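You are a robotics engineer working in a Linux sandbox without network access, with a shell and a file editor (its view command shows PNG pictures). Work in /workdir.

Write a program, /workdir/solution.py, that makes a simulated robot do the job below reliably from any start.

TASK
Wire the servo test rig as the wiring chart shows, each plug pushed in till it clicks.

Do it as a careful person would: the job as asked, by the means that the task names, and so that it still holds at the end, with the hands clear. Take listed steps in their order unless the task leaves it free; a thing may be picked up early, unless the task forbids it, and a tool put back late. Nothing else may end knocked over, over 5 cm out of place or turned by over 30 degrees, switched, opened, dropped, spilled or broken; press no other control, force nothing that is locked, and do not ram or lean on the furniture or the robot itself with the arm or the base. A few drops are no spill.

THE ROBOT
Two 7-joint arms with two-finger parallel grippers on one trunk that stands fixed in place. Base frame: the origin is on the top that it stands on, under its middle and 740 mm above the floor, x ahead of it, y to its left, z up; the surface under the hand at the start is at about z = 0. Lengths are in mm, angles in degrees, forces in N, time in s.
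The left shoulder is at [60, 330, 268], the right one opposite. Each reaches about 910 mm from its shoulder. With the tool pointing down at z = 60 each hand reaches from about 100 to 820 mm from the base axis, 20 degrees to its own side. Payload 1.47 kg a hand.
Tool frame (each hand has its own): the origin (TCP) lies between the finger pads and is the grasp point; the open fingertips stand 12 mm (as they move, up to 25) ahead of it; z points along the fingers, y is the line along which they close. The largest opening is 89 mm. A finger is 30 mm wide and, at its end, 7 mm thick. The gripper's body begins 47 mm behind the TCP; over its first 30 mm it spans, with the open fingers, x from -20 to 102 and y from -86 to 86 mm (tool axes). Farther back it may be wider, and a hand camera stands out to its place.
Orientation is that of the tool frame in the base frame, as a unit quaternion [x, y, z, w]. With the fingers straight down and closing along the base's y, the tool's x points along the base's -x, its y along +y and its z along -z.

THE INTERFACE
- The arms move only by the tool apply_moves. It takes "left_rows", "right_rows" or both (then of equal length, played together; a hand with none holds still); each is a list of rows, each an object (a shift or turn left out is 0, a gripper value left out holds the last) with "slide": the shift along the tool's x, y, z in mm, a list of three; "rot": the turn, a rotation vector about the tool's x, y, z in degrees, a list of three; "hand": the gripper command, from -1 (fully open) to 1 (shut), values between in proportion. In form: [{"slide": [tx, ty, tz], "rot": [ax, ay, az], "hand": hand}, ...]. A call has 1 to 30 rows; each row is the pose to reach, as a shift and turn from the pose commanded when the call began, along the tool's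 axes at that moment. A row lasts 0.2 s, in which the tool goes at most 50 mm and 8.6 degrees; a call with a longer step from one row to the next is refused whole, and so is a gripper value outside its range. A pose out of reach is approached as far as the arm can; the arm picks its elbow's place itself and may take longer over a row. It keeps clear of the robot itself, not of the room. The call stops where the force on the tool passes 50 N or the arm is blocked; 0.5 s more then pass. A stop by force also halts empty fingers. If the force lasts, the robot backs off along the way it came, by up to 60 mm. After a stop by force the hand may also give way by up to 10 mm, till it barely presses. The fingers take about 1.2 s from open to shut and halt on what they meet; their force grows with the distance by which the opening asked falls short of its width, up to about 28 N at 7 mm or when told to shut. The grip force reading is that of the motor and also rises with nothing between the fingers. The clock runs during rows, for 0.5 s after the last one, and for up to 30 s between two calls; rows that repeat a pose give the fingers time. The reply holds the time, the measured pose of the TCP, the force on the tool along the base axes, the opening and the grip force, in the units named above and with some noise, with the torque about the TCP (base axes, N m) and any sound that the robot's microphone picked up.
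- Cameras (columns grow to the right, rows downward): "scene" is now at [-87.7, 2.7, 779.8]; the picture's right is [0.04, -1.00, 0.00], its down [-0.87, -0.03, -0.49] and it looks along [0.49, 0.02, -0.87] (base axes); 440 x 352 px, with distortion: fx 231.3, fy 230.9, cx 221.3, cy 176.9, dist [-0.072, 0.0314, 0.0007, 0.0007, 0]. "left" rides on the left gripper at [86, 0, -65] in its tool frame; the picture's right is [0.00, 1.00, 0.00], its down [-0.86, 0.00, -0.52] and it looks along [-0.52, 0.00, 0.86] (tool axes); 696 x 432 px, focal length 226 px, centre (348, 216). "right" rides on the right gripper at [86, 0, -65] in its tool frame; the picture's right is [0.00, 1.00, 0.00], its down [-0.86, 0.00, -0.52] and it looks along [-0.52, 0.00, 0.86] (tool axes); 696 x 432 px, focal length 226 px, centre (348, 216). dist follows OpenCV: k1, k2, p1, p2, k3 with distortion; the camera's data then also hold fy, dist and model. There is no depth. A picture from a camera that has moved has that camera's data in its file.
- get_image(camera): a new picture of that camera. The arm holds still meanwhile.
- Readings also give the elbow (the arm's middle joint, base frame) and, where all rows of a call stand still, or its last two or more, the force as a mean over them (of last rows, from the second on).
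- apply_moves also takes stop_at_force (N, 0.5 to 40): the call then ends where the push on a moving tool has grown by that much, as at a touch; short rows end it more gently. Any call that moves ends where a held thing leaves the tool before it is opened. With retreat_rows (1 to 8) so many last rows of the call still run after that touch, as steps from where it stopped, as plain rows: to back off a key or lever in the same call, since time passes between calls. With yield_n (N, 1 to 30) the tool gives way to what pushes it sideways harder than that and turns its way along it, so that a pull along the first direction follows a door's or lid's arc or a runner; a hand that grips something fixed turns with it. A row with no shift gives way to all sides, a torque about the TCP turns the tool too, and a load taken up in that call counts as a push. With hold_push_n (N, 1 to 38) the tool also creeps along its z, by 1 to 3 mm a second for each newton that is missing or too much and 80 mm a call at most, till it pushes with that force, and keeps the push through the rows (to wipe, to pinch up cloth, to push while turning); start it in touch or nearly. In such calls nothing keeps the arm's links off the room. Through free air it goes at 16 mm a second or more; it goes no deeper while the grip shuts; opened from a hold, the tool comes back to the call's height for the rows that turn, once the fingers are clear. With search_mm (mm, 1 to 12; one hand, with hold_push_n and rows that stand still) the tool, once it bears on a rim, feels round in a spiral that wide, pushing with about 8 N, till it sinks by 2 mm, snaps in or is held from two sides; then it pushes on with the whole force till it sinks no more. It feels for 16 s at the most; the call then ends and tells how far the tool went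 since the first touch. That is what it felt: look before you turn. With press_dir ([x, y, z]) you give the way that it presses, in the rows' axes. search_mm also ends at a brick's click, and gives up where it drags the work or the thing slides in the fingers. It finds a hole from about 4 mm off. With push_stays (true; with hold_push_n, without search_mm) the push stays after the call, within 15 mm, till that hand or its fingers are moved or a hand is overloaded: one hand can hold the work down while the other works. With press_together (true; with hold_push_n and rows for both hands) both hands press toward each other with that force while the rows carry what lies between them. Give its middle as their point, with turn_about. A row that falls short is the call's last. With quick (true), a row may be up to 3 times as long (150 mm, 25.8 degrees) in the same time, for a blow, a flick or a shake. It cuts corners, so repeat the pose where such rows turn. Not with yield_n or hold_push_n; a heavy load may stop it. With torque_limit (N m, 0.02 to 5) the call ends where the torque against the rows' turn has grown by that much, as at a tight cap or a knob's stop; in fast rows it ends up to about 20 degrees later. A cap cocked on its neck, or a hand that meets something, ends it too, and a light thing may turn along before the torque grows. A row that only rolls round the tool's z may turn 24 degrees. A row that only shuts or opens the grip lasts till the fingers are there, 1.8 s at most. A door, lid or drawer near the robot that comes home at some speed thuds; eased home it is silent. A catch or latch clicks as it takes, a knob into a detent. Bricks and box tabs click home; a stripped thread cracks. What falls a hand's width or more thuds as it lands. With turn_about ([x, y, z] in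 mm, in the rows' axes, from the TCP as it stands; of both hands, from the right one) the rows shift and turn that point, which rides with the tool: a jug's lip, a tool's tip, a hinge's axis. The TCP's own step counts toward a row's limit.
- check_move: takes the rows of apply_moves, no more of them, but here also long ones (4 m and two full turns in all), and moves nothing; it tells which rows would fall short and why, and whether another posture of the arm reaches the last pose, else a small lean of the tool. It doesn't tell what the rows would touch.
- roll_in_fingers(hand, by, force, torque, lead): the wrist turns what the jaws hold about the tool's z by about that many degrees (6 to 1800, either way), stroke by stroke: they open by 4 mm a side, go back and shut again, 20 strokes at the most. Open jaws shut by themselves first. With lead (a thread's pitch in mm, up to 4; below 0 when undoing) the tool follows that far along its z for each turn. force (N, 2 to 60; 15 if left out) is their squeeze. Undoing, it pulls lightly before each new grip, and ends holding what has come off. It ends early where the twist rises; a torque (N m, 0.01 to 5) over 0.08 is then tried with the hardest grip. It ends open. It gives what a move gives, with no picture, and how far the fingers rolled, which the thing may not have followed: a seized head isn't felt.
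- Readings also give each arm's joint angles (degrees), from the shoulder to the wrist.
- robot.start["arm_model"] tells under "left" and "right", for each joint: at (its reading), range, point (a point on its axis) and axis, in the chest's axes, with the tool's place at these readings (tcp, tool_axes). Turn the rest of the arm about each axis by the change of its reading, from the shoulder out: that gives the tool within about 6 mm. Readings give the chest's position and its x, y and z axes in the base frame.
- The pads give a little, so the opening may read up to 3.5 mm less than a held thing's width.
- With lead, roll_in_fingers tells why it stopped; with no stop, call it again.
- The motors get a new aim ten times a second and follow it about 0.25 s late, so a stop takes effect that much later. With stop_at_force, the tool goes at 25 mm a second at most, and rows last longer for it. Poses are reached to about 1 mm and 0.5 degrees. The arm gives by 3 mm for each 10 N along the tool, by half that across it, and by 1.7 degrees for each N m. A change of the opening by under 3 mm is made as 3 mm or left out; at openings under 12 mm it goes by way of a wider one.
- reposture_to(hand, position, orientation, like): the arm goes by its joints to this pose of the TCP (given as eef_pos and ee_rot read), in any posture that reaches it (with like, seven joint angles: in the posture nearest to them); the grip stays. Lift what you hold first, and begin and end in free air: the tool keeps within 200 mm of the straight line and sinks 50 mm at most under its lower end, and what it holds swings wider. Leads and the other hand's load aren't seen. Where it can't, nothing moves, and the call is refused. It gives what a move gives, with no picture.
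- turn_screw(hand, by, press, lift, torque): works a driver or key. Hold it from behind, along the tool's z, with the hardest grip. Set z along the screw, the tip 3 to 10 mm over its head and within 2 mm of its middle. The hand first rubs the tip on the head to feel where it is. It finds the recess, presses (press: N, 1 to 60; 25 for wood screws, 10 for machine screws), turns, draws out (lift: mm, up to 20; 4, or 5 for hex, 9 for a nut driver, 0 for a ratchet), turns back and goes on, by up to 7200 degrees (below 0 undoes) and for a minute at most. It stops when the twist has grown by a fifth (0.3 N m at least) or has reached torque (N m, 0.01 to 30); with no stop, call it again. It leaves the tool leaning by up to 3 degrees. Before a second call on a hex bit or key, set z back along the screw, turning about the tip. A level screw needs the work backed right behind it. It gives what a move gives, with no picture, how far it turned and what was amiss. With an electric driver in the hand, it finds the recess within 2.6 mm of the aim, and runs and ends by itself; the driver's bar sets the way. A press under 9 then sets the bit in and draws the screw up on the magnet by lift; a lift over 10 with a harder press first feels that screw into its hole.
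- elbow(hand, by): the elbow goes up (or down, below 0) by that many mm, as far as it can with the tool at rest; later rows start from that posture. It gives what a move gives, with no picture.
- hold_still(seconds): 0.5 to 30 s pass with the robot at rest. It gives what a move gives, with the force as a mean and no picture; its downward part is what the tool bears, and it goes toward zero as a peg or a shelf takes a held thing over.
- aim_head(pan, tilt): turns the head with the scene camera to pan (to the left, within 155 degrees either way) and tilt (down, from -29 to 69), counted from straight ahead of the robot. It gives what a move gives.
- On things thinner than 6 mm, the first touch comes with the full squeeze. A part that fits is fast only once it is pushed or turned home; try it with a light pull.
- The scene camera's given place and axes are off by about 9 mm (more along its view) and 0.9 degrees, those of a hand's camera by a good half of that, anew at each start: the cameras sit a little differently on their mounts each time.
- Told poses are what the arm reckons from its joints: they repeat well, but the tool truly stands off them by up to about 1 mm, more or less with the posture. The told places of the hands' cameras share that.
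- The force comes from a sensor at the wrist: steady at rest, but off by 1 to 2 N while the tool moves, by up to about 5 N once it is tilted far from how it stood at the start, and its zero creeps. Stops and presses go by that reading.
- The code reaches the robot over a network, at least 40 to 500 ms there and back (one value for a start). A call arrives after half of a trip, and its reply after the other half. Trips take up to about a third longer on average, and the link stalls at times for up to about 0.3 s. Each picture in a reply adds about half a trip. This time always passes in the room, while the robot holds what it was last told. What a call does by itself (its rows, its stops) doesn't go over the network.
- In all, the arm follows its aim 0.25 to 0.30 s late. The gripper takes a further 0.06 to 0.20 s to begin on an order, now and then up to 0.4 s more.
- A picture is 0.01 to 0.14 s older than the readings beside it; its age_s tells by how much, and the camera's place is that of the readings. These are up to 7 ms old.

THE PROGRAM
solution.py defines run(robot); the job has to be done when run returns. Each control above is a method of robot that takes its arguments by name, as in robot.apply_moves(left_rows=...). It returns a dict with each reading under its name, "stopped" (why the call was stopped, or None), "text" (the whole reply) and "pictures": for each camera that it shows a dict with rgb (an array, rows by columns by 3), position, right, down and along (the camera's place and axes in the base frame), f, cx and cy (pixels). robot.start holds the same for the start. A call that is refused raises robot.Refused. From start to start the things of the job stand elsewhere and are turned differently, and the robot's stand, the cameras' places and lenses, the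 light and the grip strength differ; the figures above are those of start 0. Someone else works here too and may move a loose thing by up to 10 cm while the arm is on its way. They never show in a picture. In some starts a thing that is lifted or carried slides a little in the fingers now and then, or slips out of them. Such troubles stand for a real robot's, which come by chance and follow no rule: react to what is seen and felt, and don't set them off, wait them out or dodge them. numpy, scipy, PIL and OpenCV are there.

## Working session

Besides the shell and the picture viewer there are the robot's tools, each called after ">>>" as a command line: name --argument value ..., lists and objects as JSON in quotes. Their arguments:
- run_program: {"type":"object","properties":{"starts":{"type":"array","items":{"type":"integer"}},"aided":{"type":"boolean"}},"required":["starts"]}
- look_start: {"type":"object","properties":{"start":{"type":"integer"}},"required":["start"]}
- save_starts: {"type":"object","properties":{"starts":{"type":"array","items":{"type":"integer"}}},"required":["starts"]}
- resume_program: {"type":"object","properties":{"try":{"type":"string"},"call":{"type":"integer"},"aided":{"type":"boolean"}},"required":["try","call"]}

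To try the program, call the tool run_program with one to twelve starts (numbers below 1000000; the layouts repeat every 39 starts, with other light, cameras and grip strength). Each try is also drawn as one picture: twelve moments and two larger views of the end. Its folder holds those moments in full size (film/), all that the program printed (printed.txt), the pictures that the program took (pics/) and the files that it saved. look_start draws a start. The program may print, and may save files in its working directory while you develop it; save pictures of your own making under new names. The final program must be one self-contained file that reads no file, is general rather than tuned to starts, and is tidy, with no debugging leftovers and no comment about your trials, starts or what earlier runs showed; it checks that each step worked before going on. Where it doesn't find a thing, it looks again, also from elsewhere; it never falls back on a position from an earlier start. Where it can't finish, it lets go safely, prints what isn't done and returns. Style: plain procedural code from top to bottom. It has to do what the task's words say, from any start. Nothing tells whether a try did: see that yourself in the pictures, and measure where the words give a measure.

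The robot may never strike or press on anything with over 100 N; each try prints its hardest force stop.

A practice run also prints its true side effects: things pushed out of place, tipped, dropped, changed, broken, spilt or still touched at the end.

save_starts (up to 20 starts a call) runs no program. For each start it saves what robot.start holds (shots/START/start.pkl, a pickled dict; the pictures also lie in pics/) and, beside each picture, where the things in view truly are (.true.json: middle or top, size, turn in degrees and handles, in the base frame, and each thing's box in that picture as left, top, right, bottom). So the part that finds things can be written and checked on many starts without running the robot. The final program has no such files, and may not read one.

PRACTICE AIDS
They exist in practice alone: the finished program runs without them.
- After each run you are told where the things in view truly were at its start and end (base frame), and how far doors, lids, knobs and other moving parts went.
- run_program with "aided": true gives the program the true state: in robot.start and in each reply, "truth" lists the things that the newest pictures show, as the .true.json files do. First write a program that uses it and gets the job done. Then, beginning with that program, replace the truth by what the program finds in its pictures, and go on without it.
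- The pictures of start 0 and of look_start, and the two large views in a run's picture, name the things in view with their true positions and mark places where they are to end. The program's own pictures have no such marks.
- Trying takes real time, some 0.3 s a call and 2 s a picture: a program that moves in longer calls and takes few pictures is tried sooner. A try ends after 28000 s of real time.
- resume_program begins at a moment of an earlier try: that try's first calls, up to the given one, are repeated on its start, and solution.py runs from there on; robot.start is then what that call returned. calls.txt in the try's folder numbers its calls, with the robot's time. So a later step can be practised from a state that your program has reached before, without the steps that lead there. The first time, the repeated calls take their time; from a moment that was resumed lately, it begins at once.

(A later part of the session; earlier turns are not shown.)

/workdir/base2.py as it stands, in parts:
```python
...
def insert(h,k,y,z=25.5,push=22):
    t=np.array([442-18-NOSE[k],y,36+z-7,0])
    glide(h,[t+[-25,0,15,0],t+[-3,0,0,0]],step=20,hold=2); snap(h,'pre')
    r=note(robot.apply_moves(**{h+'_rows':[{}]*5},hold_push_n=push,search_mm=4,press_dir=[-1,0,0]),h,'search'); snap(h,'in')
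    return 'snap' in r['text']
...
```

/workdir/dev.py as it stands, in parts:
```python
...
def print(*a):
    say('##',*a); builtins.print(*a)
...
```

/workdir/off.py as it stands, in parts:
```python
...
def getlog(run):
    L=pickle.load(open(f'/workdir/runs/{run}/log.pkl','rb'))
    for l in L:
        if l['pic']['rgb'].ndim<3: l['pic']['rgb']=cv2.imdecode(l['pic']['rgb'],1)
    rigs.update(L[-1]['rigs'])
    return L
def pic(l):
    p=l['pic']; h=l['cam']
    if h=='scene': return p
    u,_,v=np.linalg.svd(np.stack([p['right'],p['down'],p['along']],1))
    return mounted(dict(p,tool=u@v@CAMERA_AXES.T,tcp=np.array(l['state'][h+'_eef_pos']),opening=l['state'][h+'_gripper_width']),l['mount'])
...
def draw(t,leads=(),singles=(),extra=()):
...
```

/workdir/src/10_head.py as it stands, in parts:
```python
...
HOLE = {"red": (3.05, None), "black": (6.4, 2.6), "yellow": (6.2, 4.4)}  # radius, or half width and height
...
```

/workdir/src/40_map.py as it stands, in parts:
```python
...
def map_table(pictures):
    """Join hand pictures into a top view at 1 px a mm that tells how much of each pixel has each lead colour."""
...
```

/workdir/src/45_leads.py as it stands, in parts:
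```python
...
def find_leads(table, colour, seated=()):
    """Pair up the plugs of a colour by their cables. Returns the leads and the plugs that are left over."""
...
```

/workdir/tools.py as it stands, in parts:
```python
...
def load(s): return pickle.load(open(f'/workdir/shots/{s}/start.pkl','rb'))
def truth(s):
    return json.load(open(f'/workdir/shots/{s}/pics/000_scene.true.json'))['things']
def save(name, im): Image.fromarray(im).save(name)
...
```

```bash
cd /workdir && cat src/40_map.py src/45_leads.py; cat dev.py; cat off.py; cat ex7.py
```

```text
# ---------------------------------------------------------------- seeing the leads


def unhidden(picture):
    """Mask of the part of a hand's picture that its own gripper leaves free."""
    mask = np.zeros(picture["rgb"].shape[:2], np.uint8)
    mask[3:-3, 3:-3] = 1
    half = picture["opening"] / 2
    tip = 28 - half / 4
    for side in (-1, 1):
        finger = [(x, side * y, z) for x in (-19, 19)
                  for y, z in ((half - 4, tip), (half + 11, tip), (half - 4, tip - 40), (half + 20, tip - 20))]
        links = [(x, side * y, z) for x in (-22, 24)
                 for y, z in ((half - 4, tip - 26), (half + 28, tip - 26), (0, -40), (100, -40), (0, -60), (100, -60))]
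        for corners in (finger, links):
            pixels = project(picture, picture["tcp"] + np.array(corners) @ picture["tool"].T)
            cv2.fillConvexPoly(mask, cv2.convexHull(np.clip(pixels, -3000, 3000).astype(np.int32)), 0)
    return mask.astype(np.float32)


def map_table(pictures):
    """Join hand pictures into a top view at 1 px a mm that tells how much of each pixel has each lead colour."""
    feet = np.array([picture["tcp"][:2] for picture in pictures])
    corner = np.array([40.0, np.floor(feet[:, 1].min()) - 300])
    points = plane([*corner, MAP_LEVEL], [1, 0, 0], [0, 1, 0], 540, int(np.ptp(feet[:, 1])) + 600)
    rig = rigs["right"]
    back, left = -(points[..., :2] - rig[:2]) @ toward(rig[2]), (points[..., :2] - rig[:2]) @ toward(rig[2] + 90)
    area = (left < WORK_AREA[0]) & (left > WORK_AREA[1]) & ((back > 2) | (left < -RIG_HALF_LENGTH - 40))
    area &= (points[..., 0] > 85) & (points[..., 0] < rig[0] + 70)
    for hand in HANDS:
        area &= np.linalg.norm(points[..., :2] - shoulder(hand), axis=2) > 72
    image, eyes = np.ones(points.shape, np.float32), np.zeros(points.shape, np.float32)
    nearest = np.full(area.shape, np.inf)
    for picture in pictures:
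        distance = np.linalg.norm(points - picture["position"], axis=2)
        seen = area & (resample(picture, points, unhidden(picture)) > 0.99) & (distance < 2 * picture["position"][2])
        if seen.sum() < 5000:
            continue
        view = resample(picture, points)
        view /= np.median(view[seen], axis=0)
        grey = view.mean(2)
        bare = (seen & (np.ptp(view, axis=2) < 0.15 * grey) & (grey > 0.6)).astype(np.float32)
        light = (cv2.blur(grey * bare, (45, 45)) + 0.01) / (cv2.blur(bare, (45, 45)) + 0.01)
        better = seen & (distance < nearest)
        image[better], eyes[better], nearest[better] = (view / light[..., None])[better], picture["position"], distance[better]
    red, green, blue = image.transpose(2, 0, 1)
    brightest = np.maximum(image.max(2), 0.55)
    yellow = np.clip(((green - blue) / brightest - 0.04) / 0.52, 0, 1)
    shares = {"yellow": yellow, "red": np.clip(((red - green) / brightest - 0.04 - 0.2 * yellow) / 0.62, 0, 1)}
    shares["black"] = np.clip((0.76 - image.max(2)) / 0.4, 0, 1) * np.clip(1 - 3 * (yellow + shares["red"]), 0, 1)
    return {"corner": corner, "eyes": eyes, "seen": np.isfinite(nearest), "image": image, **shares}


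def read_map(table, layer, points):
    """The values of a map's layer at table points; zero outside the map."""
    index = (np.asarray(points) - table["corner"]).astype(np.float32)
    flat = index.reshape(-1, 2)
    return map_coordinates(layer, flat.T, order=1, output=np.float32).reshape(index.shape[:-1])


def on_map(eye, points):
    """Where points above the table appear in a map, seen from the eye."""
    points = np.asarray(points, float)
    return eye[:2] + (points[..., :2] - eye[:2]) * (eye[2] - MAP_LEVEL) / (eye[2] - points[..., 2:])


def plug_pattern(eye, centre, heading):
    """A plug's outline as seen from the eye: positive weights inside it, negative ones round it."""
    axes = np.array([[*toward(heading), 0], [*toward(heading + 90), 0], [0, 0, 1]])
    body = [(a * PLUG_LENGTH / 2, b * PLUG_WIDTH / 2, z) for a in (-1, 1) for b in (-1, 1) for z in (1, PLUG_HEIGHT - 1)]
    boot = [(-PLUG_LENGTH / 2 - back, b * radius, PLUG_HEIGHT / 2) for back, radius in ((0, 4), (10, 2.4)) for b in (-1, 1)]
    cable = [(-PLUG_LENGTH / 2 - back, b * 1.9, PLUG_HEIGHT / 2) for back in (0, 20) for b in (-1, 1)]
    shape = np.zeros((316, 316), np.uint8)
    for corners in (body, boot, cable):
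        outline = on_map(eye, np.r_[centre, 0] + np.array(corners) @ axes) - centre
        cv2.fillConvexPoly(shape, cv2.convexHull(np.round(outline[:, ::-1] * 4 + 157.5).astype(np.int32)), 255)
    inside = cv2.resize(shape, (79, 79), interpolation=cv2.INTER_AREA).astype(np.float32) / 255
    around = cv2.dilate(inside, cv2.getStructuringElement(cv2.MORPH_ELLIPSE, (9, 9))) - inside
    return inside / inside.sum() - around / around.sum()


def find_plugs(table, colour):
    """The plugs of a colour that lie on the table: middle of the body, heading and quality of the fit."""
    solid = np.pad(table[colour] ** (3 if colour == "black" else 1.5), 50)
    cores = cv2.GaussianBlur(cv2.erode(solid, np.ones((5, 5))), (0, 0), 4)
    plugs = []
    while cores.max() > 0.5 and len(plugs) < 8:
        row, column = np.unravel_index(cores.argmax(), cores.shape)
        cv2.circle(cores, (int(column), int(row)), 13, 0, -1)
        patch = solid[row - 50:row + 51, column - 50:column + 51]
        eye, centre = table["eyes"][row - 50, column - 50], table["corner"] + [row - 50, column - 50]
        heading = 0
        for trials in (np.arange(0, 360, 8), np.arange(-6, 7)):
            fits = [cv2.matchTemplate(patch, plug_pattern(eye, centre, heading + turn), cv2.TM_CCORR) for turn in trials]
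            best = int(np.argmax([fit.max() for fit in fits]))
            heading += trials[best]
        spot = peak(fits[best])
        if spot is not None and fits[best].max() > 0.5:
            plug = {"colour": colour, "place": centre + spot - 11, "heading": wrap(heading), "quality": fits[best].max()}
            if all(np.linalg.norm(plug["place"] - other["place"]) > 12 for other in plugs):
                plug["cable end"] = on_map(eye, [*(plug["place"] - BOOT_END * toward(heading)), PLUG_HEIGHT / 2])
                plugs.append(plug)
    return plugs


def trace_cable(table, start, goals):
    """Follow the cable that leaves a plug. For each of the goal plugs: the best way there and its cost."""
    others = np.max([table[colour] for colour in HOLE if colour != start["colour"]], axis=0)
    own = np.clip(cv2.GaussianBlur(table[start["colour"]], (0, 0), 1.5) / 0.7, 0, 1)
    likeness = np.maximum(own, 0.55 * np.maximum(others, ~table["seen"]))
    turns = np.array([-24, -16, -10, -5, 0, 5, 10, 16, 24])
    ways, angles, costs = start["cable end"][None, None], np.array([start["heading"] + 180.0]), np.zeros(1)
    best = [(np.inf, None)] * len(goals)
    for length in np.arange(5, CABLE_LENGTH + 70, 5):
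        parents = np.repeat(np.arange(len(angles)), len(turns))
        angles, costs = (angles[:, None] + turns).ravel(), (costs[:, None] + (turns / 32) ** 2).ravel()
        moves = 5 * toward(angles).T
        tips = ways[parents, -1] + moves
        costs += 2 - read_map(table, likeness, tips) - read_map(table, likeness, tips - moves / 2)
        order = np.argsort(costs)
        cells = np.column_stack([tips[order] // 2, angles[order] // 10])
        keep = order[np.sort(np.unique(cells, axis=0, return_index=True)[1])[:500]]
        ways, angles, costs = np.concatenate([ways[parents[keep]], tips[keep, None]], 1), angles[keep], costs[keep]
        for k, goal in enumerate(goals):
            slack = 30 if goal.get("socket") else 12
            totals = (costs + (np.linalg.norm(ways[:, -1] - goal["cable end"], axis=1) / 5) ** 2
                      + (wrap(angles - goal["heading"]) / 30) ** 2 + ((length - CABLE_LENGTH) / slack) ** 2)
            if totals.min() < best[k][0]:
                best[k] = (totals.min(), ways[totals.argmin()])
    return best


def find_leads(table, colour, seated=()):
    """Pair up the plugs of a colour by their cables. Returns the leads and the plugs that are left over."""
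    loose = find_plugs(table, colour)
    ends = loose + list(seated)
    links = {}
    for i, plug in enumerate(loose[:len(ends) - 1]):
        for j, (cost, way) in enumerate(trace_cable(table, plug, ends[i + 1:]), i + 1):
            if cost < WORST_TRACE:
                links[i, j] = (cost, way)
    choices = [[]] + [[a] for a in links] + [[a, b] for a in links for b in links if a < b and len(set(a + b)) == 4]
    chosen = min(choices, key=lambda pairs: sum(links[pair][0] - WORST_TRACE for pair in pairs))
    leads = [{"colour": colour, "plugs": [ends[i], ends[j]], "cable": links[i, j][1], "cost": links[i, j][0]} for i, j in chosen]
    return leads, [plug for i, plug in enumerate(loose) if not any(i in pair for pair in chosen)]



# ======== development wrapper
import pickle, time, traceback, builtins
_OUT=open('log.txt','w'); LOG=[]; TAG=['']
def say(*a): builtins.print(*a,file=_OUT,flush=True)
def print(*a):
    say('##',*a); builtins.print(*a)
_STD=['time','chest','head','left_','right_','left joints','right joints','stops so far']
class Spy:
    def __init__(s,r): s.r=r; s.start=r.start; s.Refused=r.Refused; s.n=0
    def __getattr__(s,name):
        f=getattr(s.r,name)
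        def g(**kw):
            import sys
            fr=sys._getframe(1); names=[]
            while fr and len(names)<4 and fr.f_code.co_name!='run': names.append(fr.f_code.co_name); fr=fr.f_back
            where='<'.join(names); s.n+=1
            try: r=f(**kw)
            except s.Refused as e:
                say(s.n,where,name,'REFUSED',str(e)[:200]); raise
            if name=='get_image':
                c=kw['camera']; p=dict(r['pictures'][c]); p['rgb']=cv2.imencode('.png',p['rgb'])[1]
                LOG.append(dict(tag=where,cam=c,pic=p,state={k:v for k,v in state.items() if k not in('pictures','arm_model','truth')},truth=r.get('truth'),mount=mounts.get(c),rigs=dict(rigs),n=s.n))
                say(s.n,where,'PIC',len(LOG)-1,c)
            elif name=='check_move': say(s.n,where,'check',r['text'][:160])
            elif name!='hold_still' or 'heard' in r['text']:
                h=kw.get('hand') or ('left' if 'left_rows' in kw else 'right')
                extra=[l[:150] for l in r['text'].split('\n') if not any(l.startswith(x) for x in _STD)]
                R=Rotation.from_quat(r[h+'_ee_rot']).as_matrix()
                say(s.n,where,h[0],*r[h+'_eef_pos'],'yaw %d'%yaw_of(-R[:,0]),'F',*r[h+'_wrist_force'],'w',r[h+'_gripper_width'],r[h+'_grip_force'],'j',*np.round(r[h+'_joint angles']).astype(int)[[0,2,6]],'t',r['time'],extra or '')
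            return r
        return g
_run=run
def run(r):
    try: _run(Spy(r))
    except Exception:
        say(traceback.format_exc()); builtins.print(traceback.format_exc()[-600:])
    finally: pickle.dump(LOG,open('log.pkl','wb'))
import sys,time,glob,pickle; sys.path.insert(0,'/workdir')
import tools
for f in sorted(glob.glob('/workdir/src/*.py')): exec(compile(open(f).read(),f,'exec'))
np.set_printoptions(suppress=True,linewidth=200,precision=1)
class _R: start=tools.load(0)
robot=_R
def getlog(run):
    L=pickle.load(open(f'/workdir/runs/{run}/log.pkl','rb'))
    for l in L:
        if l['pic']['rgb'].ndim<3: l['pic']['rgb']=cv2.imdecode(l['pic']['rgb'],1)
    rigs.update(L[-1]['rigs'])
    return L
def pic(l):
    p=l['pic']; h=l['cam']
    if h=='scene': return p
    u,_,v=np.linalg.svd(np.stack([p['right'],p['down'],p['along']],1))
    return mounted(dict(p,tool=u@v@CAMERA_AXES.T,tcp=np.array(l['state'][h+'_eef_pos']),opening=l['state'][h+'_gripper_width']),l['mount'])
def show(a): return np.ascontiguousarray(a[::-1,::-1])
def rgbmap(t): return np.clip(t['image']*150*np.where(t['seen'],1,0.5)[...,None],0,255).astype(np.uint8)
def shmap(t): return np.clip(np.stack([t['red']+t['yellow'],t['yellow']+0.5*t['black'],t['black']],2)*255,0,255).astype(np.uint8)
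def draw(t,leads=(),singles=(),extra=()):
    im=rgbmap(t); c=t['corner']
    P=lambda p:tuple(np.round((np.asarray(p)[:2]-c)[::-1]).astype(int).tolist())
    for l in leads:
        cv2.polylines(im,[np.array([P(p) for p in l['cable']])],False,(0,255,255),1)
    for p,col in [(p,(0,255,0)) for l in leads for p in l['plugs']]+[(p,(255,0,255)) for p in singles]:
        if 'place' in p: cv2.line(im,P(p['place']),P(p['place']+25*toward(p['heading'])),col,1); cv2.circle(im,P(p['place']),2,col,-1)
    for p in extra: cv2.circle(im,P(p),5,(0,0,255),1)
    return show(im)
KN={'red':'p','yellow':'b','black':'c'}
def err(p,T):
    t=min([t for t in T if 'plug' in t['name'] and t['name'][0]==KN[p['colour']]],key=lambda t:np.linalg.norm(np.array(t['centre'][:2])-p['place']))
    h=t['yaw']+90; d=p['place']-t['centre'][:2]
    return np.array([d@toward(h),d@toward(h+90),wrap(p['heading']-h)])
def run(r):
    global robot
    robot=r; note(r.start)
    for hand in HANDS: calibrate(hand)
    say(mounts,rigs)
    for hand,left in (('right',-520),('right',-290),('right',-100),('left',90),('left',280)):
        place=by_rig(rigs[hand],190,left)
        away=place-shoulder(hand)
        place[0]=shoulder(hand)[0]+max(away[0],np.sqrt(max(0,215**2-away[1]**2)))
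        yaw=SIDE[hand]*max(0,10-twist(hand,place,0))
        travel(hand,place,190,yaw); look(hand)
    hand='left'
    for left in (200,100):
        travel(hand,by_rig(rigs[hand],90,left),110,0); look(hand)
    park('left'); robot.get_image(camera='scene')
    hand='right'
    travel(hand,np.array([250,150]),190,-90)
    for x,y in ((180,255),(150,195),(130,165),(125,76),(127,0),(205,-265),(230,-250),(157,-179)):
        say(x,y,[can_follow(hand,[[x,y,190,yaw],[x,y,26,yaw]]) for yaw in (-90,-270)])
```

```bash
cd /workdir && cat tools.py; cat base2.py; cat ex6.py; ls runs; ls runs/010_start22 runs/010_start22/pics | head -60
```

```text
import pickle, numpy as np, cv2, json
from PIL import Image
def load(s): return pickle.load(open(f'/workdir/shots/{s}/start.pkl','rb'))
def truth(s):
    return json.load(open(f'/workdir/shots/{s}/pics/000_scene.true.json'))['things']
def save(name, im): Image.fromarray(im).save(name)
def grid(ims, n):
    h=max(i.shape[0] for i in ims); w=max(i.shape[1] for i in ims)
    r=(len(ims)+n-1)//n
    G=np.zeros((r*h,n*w,3),np.uint8)
    for k,i in enumerate(ims):
        G[(k//n)*h:(k//n)*h+i.shape[0],(k%n)*w:(k%n)*w+i.shape[1]]=i
    return G
def proj(p, P):
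    P=np.asarray(P,float); d=P-np.asarray(p['position'])
    x=d@np.asarray(p['right']); y=d@np.asarray(p['down']); z=d@np.asarray(p['along'])
    x=x/z; y=y/z
    if 'dist' in p and p['dist'] is not None:
        k1,k2,p1,p2,k3=p['dist']; r2=x*x+y*y; s=1+k1*r2+k2*r2*r2+k3*r2**3
        x,y=x*s+2*p1*x*y+p2*(r2+2*x*x), y*s+p1*(r2+2*y*y)+2*p2*x*y
    return np.stack([x*p['f']+p['cx'], y*p.get('fy',p['f'])+p['cy']],-1)
def rect(p,o,u,v,nu,nv):
    a,b=np.meshgrid(np.arange(nu),np.arange(nv))
    P=np.asarray(o)+a[...,None]*np.asarray(u)+b[...,None]*np.asarray(v)
    q=proj(p,P).astype(np.float32)
    return cv2.remap(p['rgb'],q[...,0],q[...,1],cv2.INTER_CUBIC)
import numpy as np, cv2, pickle, time
from scipy.spatial.transform import Rotation
OUT=open('log.txt','w')
def say(*a): print(*a,file=OUT,flush=True)
robot=None; state={}; yaw_now={}; LOG=[]
SIDE={'left':1,'right':-1}
def orient(yaw=0.,pitch=0.,roll=0.):
    return Rotation.from_euler('ZYX',[yaw,-pitch,roll],degrees=True).as_matrix()@np.diag([-1.,1.,-1.])
def toward(yaw): return np.array([np.cos(np.radians(yaw)),np.sin(np.radians(yaw))])
def wrap(a): return (a+180)%360-180
STD=['time','chest','head','left_','right_']
def note(r,h=None,tag=''):
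    state.update(r)
    if h:
        extra=[l for l in r['text'].split('\n') if not any(l.startswith(s) for s in STD)]
        say(tag,h,'->',r[h+'_eef_pos'],'F',r[h+'_wrist_force'],'w',r[h+'_gripper_width'],r[h+'_grip_force'],'j',np.round(r[h+'_joint angles']).astype(int),'t',r['time'],extra or '')
    return r
def pose(h): return np.array(state[h+'_eef_pos'],float),Rotation.from_quat(state[h+'_ee_rot']).as_matrix()
def bearing(h,p): return np.degrees(np.arctan2(330-SIDE[h]*p[1],p[0]-60))
def travel(h,p,yaw,pitch=0):
    tw=bearing(h,p)+SIDE[h]*yaw
    j7=np.clip(tw-180,-170,170) if tw>-30 else np.clip(tw+180,-170,170)
    note(robot.reposture_to(hand=h,position=list(map(float,p)),orientation=Rotation.from_matrix(orient(yaw,pitch)).as_quat().tolist(),like=[float(bearing(h,p)),-10,0,130,0,60,float(j7)]),h,'travel %s %d'%(np.round(p),yaw))
    yaw_now[h]=np.array([yaw,pitch,0.])
def glide(h,way,step=40,turn=8,hold=1,grip=None,**kw):
    pts=[]; a=np.r_[pose(h)[0],yaw_now[h]]
    for b in way:
        b=np.r_[b,np.zeros(6-len(b))]
        n=int(max(1,np.ceil(np.linalg.norm(b[:3]-a[:3])/step),np.ceil(np.linalg.norm(b[3:]-a[3:])/turn)))
        pts+=[a+(b-a)*k/n for k in range(1,n+1)]; a=b
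    pts+=[a]*hold
    for i in range(0,len(pts),20):
        p0,R0=pose(h)
        rows=[{'slide':(R0.T@(q[:3]-p0)).tolist(),'rot':Rotation.from_matrix(R0.T@orient(*q[3:])).as_rotvec(degrees=True).tolist()} for q in pts[i:i+20]]
        if grip is not None: rows[0]['hand']=1-grip/44.5
        r=note(robot.apply_moves(**{h+'_rows':rows},**kw),h,'glide %s'%np.round(pts[i:i+20][-1]))
        yaw_now[h]=pts[i:i+20][-1][3:]
        if r['stopped']: break
    return r
def fingers(h,w): return note(robot.apply_moves(**{h+'_rows':[{'hand':min(1,1-w/44.5)}]}),h,'fingers')
def snap(h,tag=''):
    note(robot.hold_still(seconds=0.5))
    r=robot.get_image(camera=h); state['truth']=r.get('truth')
    LOG.append(dict(tag=tag,cam=h,pic=r['pictures'][h],state={k:v for k,v in state.items() if k!='pictures'}))
def dump(): pickle.dump(LOG,open('log.pkl','wb'))
SY=[278,194,146,73,23,-27,-101,-168,-212,-285]
FRONT={'p':13.7,'b':11.5,'c':14}; NOSE={'p':10.5,'b':14,'c':9.5}
def plugs(tag=''):
    snap('scene',tag)
    T=[t for t in state['truth'] if 'plug' in t['name']]
    say('=====',tag,len(T),' '.join('%s(%d,%d,%d|%d,%d|%d)'%(t['name'][0],*t['centre'],t['yaw']+90,t['tilt'],t['foot_top_z'][1]) for t in T))
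    return T
def nearest(T,k,p): return min([t for t in T if t['name'][0]==k],key=lambda t:np.linalg.norm(np.array(t['centre'][:2])-p))
def grab(h,t,z=25.5):
    k=t['name'][0]; yaw=wrap(t['yaw']+90)
    if SIDE[h]*yaw<-100: yaw+=360*SIDE[h]
    g=np.array(t['centre'][:2])+toward(yaw)*(FRONT[k]-18)
    travel(h,[*g,170],yaw); fingers(h,28); snap(h,'above')
    glide(h,[[*g,50,yaw]]); glide(h,[[*g,z,yaw]],step=15,hold=2); snap(h,'down')
    fingers(h,0); snap(h,'shut')
    return g,yaw
def insert(h,k,y,z=25.5,push=22):
    t=np.array([442-18-NOSE[k],y,36+z-7,0])
    glide(h,[t+[-25,0,15,0],t+[-3,0,0,0]],step=20,hold=2); snap(h,'pre')
    r=note(robot.apply_moves(**{h+'_rows':[{}]*5},hold_push_n=push,search_mm=4,press_dir=[-1,0,0]),h,'search'); snap(h,'in')
    return 'snap' in r['text']
def release(h):
    fingers(h,28); p=pose(h)[0]; glide(h,[[p[0]-3,p[1],120,yaw_now[h][0]],[min(p[0],340),p[1],200,yaw_now[h][0]]])
def pinch(h,p,yaw):
    travel(h,[*p,170],yaw); fingers(h,16)
    glide(h,[[*p,50,yaw]]); glide(h,[[*p,27,yaw]],step=15,hold=2); fingers(h,0); snap(h,'pinch')
def lay(h,end,heading,yaw,drop=170):
    u=toward(heading); end=np.array(end,float)
    glide(h,[[*(end+u*(drop-20)),drop+70,yaw]],step=30,hold=4); snap('scene','hang')
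    way=[[*(end+u*(drop-20)),drop+30,yaw],[*(end+u*(drop-60)),drop-10,yaw],[*(end+u*30),70,yaw],[*end,29,yaw]]
    glide(h,way,step=20); fingers(h,16); glide(h,[[*end,200,yaw]])
def run(rb):
    global robot
    robot=rb; note(robot.start)
    def park(h): travel(h,[300,SIDE[h]*470,260],SIDE[h]*60)
    park('left'); park('right')
    T=plugs('start'); h='right'
    pinch(h,[241,-138],-91)
    glide(h,[[300,-138,240,-91]],step=25)
    lay(h,[340,-420],-65,-155)
    travel(h,[300,-250,260],-60); T=plugs('parked 1')
    # off-centre pinch, laid upside down
    pinch(h,[244,137],-90)
    glide(h,[[300,137,240,-90]],step=25)
    glide(h,[[300,-100,260,-90],[350,-300,260,-200],[350,-560,260,-335]],step=25)
    lay(h,[250,-500],-65,-335)
    travel(h,[300,-250,260],-60); T=plugs('parked 2 flipped')
    g,yaw=grab(h,nearest(T,'b',[440,-540]),28)
    glide(h,[[*g,80,yaw],[385,-300,90,0],[385,-27,90,0]],step=25); snap('scene','carried')
    insert(h,'b',-27,28); release(h); park(h); T=plugs('first in')
    g,yaw=grab(h,nearest(T,'b',[300,-280]),28)
    glide(h,[[*g,80,yaw],[380,-168,85,0]],step=25)
    insert(h,'b',-168,28); release(h); travel(h,[300,-50,260],-60); T=plugs('second in')
    g,yaw=grab(h,nearest(T,'b',[380,-620]),28)
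    glide(h,[[*g,80,yaw],[385,-400,90,-10],[385,-212,90,0]],step=25); snap('scene','carried')
    insert(h,'b',-212,28); release(h); travel(h,[300,-50,260],-60); T=plugs('flipped in')
    dump()
002_start1
004_start0
005_start0
005_start12
005_start14
005_start20
005_start3
005_start31
006_start0
007_start2
008_start2
009_start2
010_start15
010_start22
010_start31
runs/010_start22:
calls.txt
film
film.png
log.pkl
log.txt
pics
printed.txt
solution.py

runs/010_start22/pics:
000_left.json
000_left.png
000_right.json
000_right.png
000_scene.json
000_scene.png
007_left.json
007_left.png
011_left.json
011_left.png
014_left.json
014_left.png
018_left.json
018_left.png
021_left.json
021_left.png
025_left.json
025_left.png
028_left.json
028_left.png
032_left.json
032_left.png
035_left.json
035_left.png
039_left.json
039_left.png
048_right.json
048_right.png
051_right.json
051_right.png
055_right.json
055_right.png
058_right.json
058_right.png
062_right.json
062_right.png
065_right.json
065_right.png
069_right.json
069_right.png
072_right.json
072_right.png
076_right.json
076_right.png
079_right.json
079_right.png
087_right.json
087_right.png
090_right.json
```

View /workdir/start0/pics/000_scene.png

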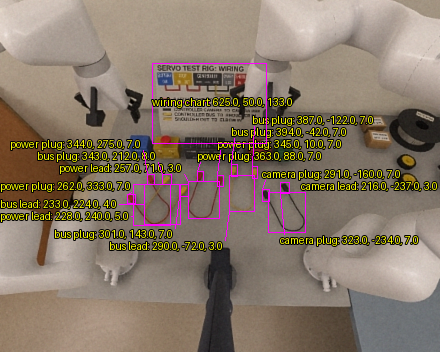

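```bash
cd /workdir && cat > tmp/v1.py <<'E'
exec(open('/workdir/off.py').read())
ims=[]
for s in (22,15,31):
    L=getlog(f'010_start{s}')
    P=[pic(l) for l in L if l['tag']=='look' ][:5]
    t=map_table(P)
    leads=[];singles=[]
    t0=time.time()
    for c in HOLE:
        a,b=find_leads(t,c); leads+=a; singles+=b
    print(s,time.time()-t0,rigs)
    ims.append(draw(t,leads,singles)[80:,150:1350])
tools.save('tmp/v1.png',np.vstack(ims))
E
python3 tmp/v1.py; python3 - <<'E'
import sys; sys.path.insert(0,'/workdir')
import tools
for t in tools.truth(0): print(t)
E
```

```text
22 2.7819864749908447 {'left': array([443.6, 100.5,  -0. ]), 'right': array([442.7,  99.8,  -0. ])}
15 2.838289499282837 {'left': array([442.9, -49.7,   0.1]), 'right': array([442.6, -50.7,  -0.1])}
31 2.925053596496582 {'left': array([442.8,   0.5,   0.2]), 'right': array([442.6,  -0.7,  -0. ])}
{'name': 'power lead', 'centre': [257.0, 71.0, 3.0], 'corners': [[221.0, 113.0, 2.0], [204.0, 48.0, 2.0], [323.0, 15.0, 7.0], [341.0, 93.0, 7.0]], 'top_z': 7.0, 'box': [188, 181, 219, 218]}
{'name': 'power plug', 'centre': [363.0, 88.0, 7.0], 'size': [17.0, 14.0, 48.0], 'yaw': -103.0, 'tilt': 90, 'foot_top_z': [0.0, 14.0], 'box': [197, 171, 203, 181]}
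{'name': 'power plug', 'centre': [345.0, 10.0, 7.0], 'size': [17.0, 14.0, 48.0], 'yaw': -103.0, 'tilt': 90, 'foot_top_z': [0.0, 14.0], 'box': [217, 175, 223, 186]}
{'name': 'bus lead', 'centre': [233.0, 224.0, 4.0], 'corners': [[210.0, 272.0, 3.0], [173.0, 215.0, 2.0], [280.0, 154.0, 7.0], [323.0, 223.0, 9.0]], 'top_z': 9.0, 'box': [144, 184, 180, 224]}
{'name': 'bus plug', 'centre': [343.0, 212.0, 8.0], 'size': [17.0, 14.0, 51.0], 'yaw': -119.0, 'tilt': 87, 'foot_top_z': [-1.0, 16.0], 'box': [162, 174, 171, 184]}
{'name': 'bus plug', 'centre': [301.0, 143.0, 7.0], 'size': [17.0, 14.0, 51.0], 'yaw': -117.0, 'tilt': 90, 'foot_top_z': [0.0, 14.0], 'box': [179, 184, 188, 196]}
{'name': 'camera lead', 'centre': [216.0, -237.0, 3.0], 'corners': [[271.0, -169.0, 7.0], [162.0, -225.0, 2.0], [182.0, -285.0, 2.0], [303.0, -242.0, 7.0]], 'top_z': 7.0, 'box': [268, 192, 305, 232]}
{'name': 'camera plug', 'centre': [291.0, -160.0, 7.0], 'size': [17.0, 14.0, 47.0], 'yaw': -66.0, 'tilt': 90, 'foot_top_z': [0.0, 14.0], 'box': [262, 189, 269, 201]}
{'name': 'camera plug', 'centre': [323.0, -234.0, 7.0], 'size': [17.0, 14.0, 47.0], 'yaw': -66.0, 'tilt': 90, 'foot_top_z': [0.0, 14.0], 'box': [280, 182, 289, 193]}
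{'name': 'power lead', 'centre': [228.0, 240.0, 5.0], 'corners': [[245.0, 319.0, 7.0], [169.0, 235.0, 6.0], [217.0, 186.0, 6.0], [325.0, 264.0, 7.0]], 'top_z': 7.0, 'box': [133, 184, 170, 225]}
{'name': 'power plug', 'centre': [262.0, 333.0, 7.0], 'size': [17.0, 14.0, 48.0], 'yaw': -50.0, 'tilt': 90, 'foot_top_z': [0.0, 14.0], 'box': [127, 194, 135, 203]}
{'name': 'power plug', 'centre': [344.0, 275.0, 7.0], 'size': [17.0, 14.0, 48.0], 'yaw': -60.0, 'tilt': 90, 'foot_top_z': [0.0, 14.0], 'box': [147, 174, 154, 184]}
{'name': 'bus lead', 'centre': [290.0, -72.0, 3.0], 'corners': [[253.0, -32.0, 2.0], [237.0, -99.0, 2.0], [363.0, -120.0, 7.0], [371.0, -40.0, 7.0]], 'top_z': 7.0, 'box': [229, 175, 254, 211]}
{'name': 'bus plug', 'centre': [394.0, -42.0, 7.0], 'size': [17.0, 14.0, 51.0], 'yaw': -96.0, 'tilt': 90, 'foot_top_z': [0.0, 14.0], 'box': [231, 164, 237, 176]}
{'name': 'bus plug', 'centre': [387.0, -122.0, 7.0], 'size': [17.0, 14.0, 51.0], 'yaw': -96.0, 'tilt': 90, 'foot_top_z': [0.0, 14.0], 'box': [252, 166, 257, 178]}
{'name': 'wiring chart', 'centre': [625.0, 50.0, 133.0], 'size': [420.0, 193.0, 265.0], 'yaw': -90.0, 'tilt': 0, 'foot_top_z': [0.0, 265.0], 'box': [152, 63, 266, 143]}
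```

View /workdir/tmp/v1.png

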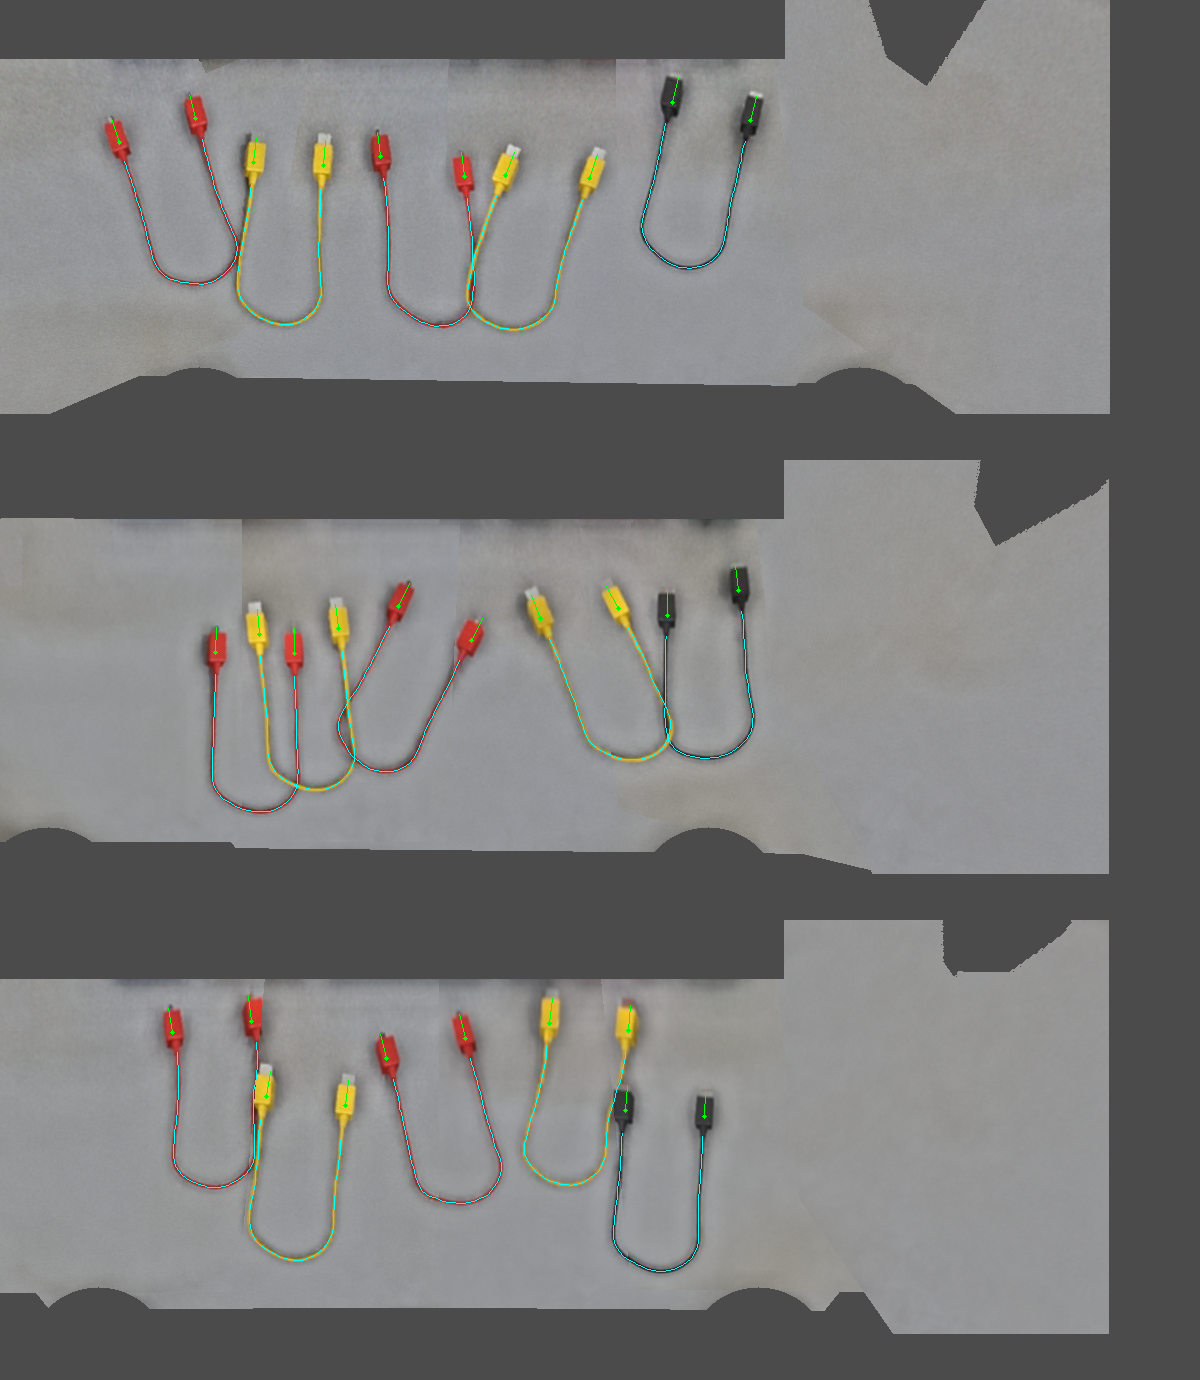

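```bash
cd /workdir && python3 - <<'E'
import sys; sys.path.insert(0,'/workdir')
import tools, numpy as np
np.set_printoptions(suppress=True,linewidth=200,precision=0)
def toward(y): return np.array([np.cos(np.radians(y)),np.sin(np.radians(y))])
for s in range(39):
    T=tools.truth(s); y0=[t for t in T if t['name']=='wiring chart'][0]['centre'][1]
    out=[]
    for i,t in enumerate(T):
        if 'lead' in t['name']:
            a,b=T[i+1],T[i+2]
            if 'plug' not in a['name'] or 'plug' not in b['name']: continue
            h=(a['yaw']+b['yaw'])/2+90; m=(np.array(a['centre'][:2])+b['centre'][:2])/2
            ap=m-158*toward(h)
            out.append((m[1],t['name'][0],ap,h,np.mean([c[2] for c in t['corners']])))
    out.sort(key=lambda o:-o[0])
    print(s,int(y0),' '.join('%s(%d,%d|%d|%.1f)%s'%(n,ap[0],ap[1],h,z,'' if n!='b' else '[%d]'%min(np.linalg.norm(ap-[60,330]),np.linalg.norm(ap-[60,-330]))) for _,n,ap,h,z in out))
E
python3 -c "
import sys; sys.path.insert(0,'/workdir')
import tools,numpy as np
np.set_printoptions(suppress=True,precision=2)
m=tools.load(0)['arm_model']['left']
for k in m: print(k,np.array(m[k]).tolist())"
```

```text
0 50 p(173,213|35|6.5) b(182,251|-28|5.2)[145] p(200,84|-13|4.5) b(233,-65|-6|4.5)[316] c(162,-261|24|4.5)
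1 2 p(180,208|28|4.5) p(196,99|-4|4.5) b(198,36|4|5.8)[324] b(224,-121|0|5.8)[265] c(148,-114|-21|4.5)
2 0 p(220,357|-24|4.5) b(234,137|0|4.5)[260] p(181,-22|12|4.5) b(231,-137|-1|4.5)[257] c(195,-285|-2|4.5)
3 -4 p(179,310|-11|4.5) p(201,88|3|5.8) b(142,16|12|4.5)[324] b(237,-83|6|4.5)[303] c(150,-196|-13|4.5)
4 97 p(192,352|-5|4.5) b(232,120|10|4.5)[270] p(236,120|-5|5.8) b(231,-64|3|4.5)[316] c(183,-163|-4|4.5)
5 0 p(192,328|-19|4.5) b(230,162|-9|4.5)[239] p(187,20|-5|4.5) b(232,-184|23|5.8)[225] c(205,-184|-27|4.8)
6 0 p(187,277|-1|4.5) b(222,107|3|4.8)[275] p(231,86|-38|5.8) b(204,-105|-18|4.5)[266] c(219,-331|11|4.5)
7 46 p(187,400|-22|4.5) b(227,106|31|5.0)[279] p(230,101|-20|5.8) b(227,-94|-2|4.5)[288] c(140,-147|5|5.0)
8 0 p(194,262|-1|4.5) b(170,114|8|4.5)[242] p(194,39|-11|4.5) b(228,-128|1|4.5)[262] c(188,-254|3|4.5)
9 -5 p(248,358|-21|4.5) b(192,52|34|4.5)[307] p(210,103|-35|5.2) b(231,-53|-1|4.5)[325] c(194,-355|25|4.5)
10 -50 p(212,239|6|4.5) b(206,71|3|4.5)[296] p(190,-49|5|4.5) b(229,-250|11|8.2)[187] c(155,-238|4|4.5)
11 -60 p(141,234|-8|4.5) b(189,72|-1|5.5)[287] p(230,13|-24|4.5) b(225,-186|-1|4.5)[218] c(179,-356|15|4.5)
12 0 p(182,324|-23|4.5) b(228,178|-14|4.5)[226] p(208,31|-12|4.5) b(224,-111|-8|4.5)[273] c(170,-276|-1|4.5)
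13 0 p(242,329|-12|4.5) b(188,157|-5|4.5)[214] p(197,7|-7|4.5) b(219,-101|-13|4.5)[278] c(201,-186|-30|4.5)
14 100 p(217,323|25|4.5) p(187,180|4|4.5) b(132,165|-4|5.5)[179] b(201,-130|34|6.0)[244] c(184,-188|6|5.0)
15 -49 p(148,121|0|4.5) b(172,62|6|5.8)[289] p(192,12|-25|5.8) b(204,-266|25|6.5)[157] c(200,-330|2|5.0)
16 -5 p(228,355|-17|4.5) b(175,94|17|4.5)[262] p(189,-45|15|5.5) b(226,-90|-14|4.5)[291] c(195,-304|14|4.5)
17 100 p(236,406|-18|4.5) b(147,194|2|4.5)[161] p(230,76|11|6.5) b(172,31|-23|5.0)[318] c(160,-205|17|4.5)
18 0 p(173,293|-2|4.5) b(126,41|0|5.0)[296] p(203,-31|12|4.5) b(174,-146|-1|4.5)[215] c(203,-290|-2|4.5)
19 2 p(236,248|11|4.5) b(206,173|-18|4.5)[213] p(231,-69|25|9.8) b(135,-58|4|4.5)[282] c(211,-330|14|4.5)
20 58 p(113,190|17|5.0) b(207,160|9|4.5)[224] p(237,86|-9|6.5) b(124,76|-24|4.5)[261] c(225,-293|31|4.5)
21 0 p(233,188|32|4.5) b(230,127|1|5.5)[264] p(224,-26|14|4.5) b(234,-107|-6|4.5)[282] c(224,-210|-20|4.5)
22 102 p(216,325|16|4.5) b(179,255|-5|4.5)[140] p(174,86|7|6.0) b(175,35|-20|5.0)[316] c(234,-146|-13|4.5)
23 0 p(128,218|-10|4.8) b(209,138|0|4.5)[243] p(181,22|-3|4.5) b(230,-166|0|4.5)[236] c(120,-207|7|4.5)
24 100 p(230,446|-12|4.5) b(239,207|5|4.5)[216] p(194,143|-20|4.5) b(225,-21|-9|4.5)[350] c(226,-102|-31|4.5)
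25 -5 p(235,212|28|4.5) b(199,139|0|4.5)[236] p(187,54|-23|4.5) b(174,-139|3|4.8)[222] c(197,-161|-38|5.8)
26 50 p(199,331|2|4.5) b(192,140|17|4.5)[231] p(195,98|-20|5.8) b(220,-114|8|4.5)[268] c(134,-170|-13|4.5)
27 -52 p(203,195|19|4.5) b(206,47|15|4.5)[318] p(204,-33|-4|4.5) b(241,-158|-1|4.5)[249] c(237,-406|30|4.5)
28 0 p(155,234|3|4.5) b(209,142|-7|4.5)[240] p(183,16|-7|4.5) b(235,-177|20|5.8)[231] c(213,-195|-22|5.0)
29 2 p(223,279|-14|4.5) b(135,40|2|5.0)[299] p(214,5|3|4.5) b(248,-217|33|5.8)[219] c(244,-240|-5|5.0)
30 -4 p(223,247|8|4.5) b(179,150|2|4.5)[215] p(229,57|-22|4.5) b(236,-86|-13|4.5)[300] c(207,-309|6|4.5)
31 16 p(236,193|8|4.5) b(164,141|-7|4.5)[215] p(217,-38|15|4.5) b(236,-143|-6|4.5)[257] c(149,-224|-4|4.5)
32 0 p(147,194|-11|5.0) b(226,130|0|4.5)[260] p(228,92|-3|5.5) b(174,-160|6|4.5)[205] c(216,-387|33|4.5)
33 0 p(198,197|23|4.5) b(187,106|8|4.5)[257] p(227,-38|13|4.5) b(206,-119|-1|4.5)[256] c(146,-156|-1|5.5)
34 -6 p(233,268|9|4.5) b(206,97|14|4.5)[274] p(210,-9|1|4.5) b(135,-52|8|5.0)[287] c(134,-162|-4|4.5)
35 5 p(201,347|-28|4.5) b(196,107|12|4.5)[260] p(239,0|1|4.5) b(194,-167|11|4.5)[211] c(225,-274|0|4.5)
36 -13 p(239,170|33|5.8) b(225,148|-5|4.8)[246] p(169,30|0|4.5) b(203,-50|-35|4.5)[314] c(224,-284|10|4.5)
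37 0 p(235,304|-8|4.5) b(206,228|-34|4.5)[177] p(215,-62|21|4.5) b(156,-180|27|4.5)[178] c(208,-357|35|4.5)
38 0 p(211,366|-23|4.5) b(226,154|-13|4.5)[241] p(191,-29|6|4.5) b(239,-130|-5|4.5)[268] c(121,-196|11|4.5)
at [78.44, -55.61, -42.81, 129.49, -34.34, 96.33, -133.3]
range [[-175.0, 175.0], [-116.0, 118.0], [-175.0, 175.0], [-3.0, 181.0], [-175.0, 175.0], [-95.0, 178.0], [-175.0, 175.0]]
point [[60.0, 330.0, 0.0], [60.0, 330.0, 0.0], [11.5, 566.9, 165.5], [50.9, 552.7, 197.3], [311.8, 340.4, 297.9], [311.8, 340.4, 297.9], [363.9, 285.3, 200.7]]
axis [[0.0, 0.0, -1.0], [0.9797, 0.2004, 0.0], [0.1654, -0.8085, -0.5648], [0.6418, 0.5231, -0.5608], [-0.6831, 0.7223, -0.1079], [0.7266, 0.6871, 0.0], [0.0016, -0.0017, 1.0]]
slides [False, False, False, False, False, False, False]
tcp [363.7, 285.6, 50.9]
tool_axes [[-1.0, -0.0017, 0.0016], [-0.0017, 1.0, 0.0017], [-0.0016, 0.0017, -1.0]]
```

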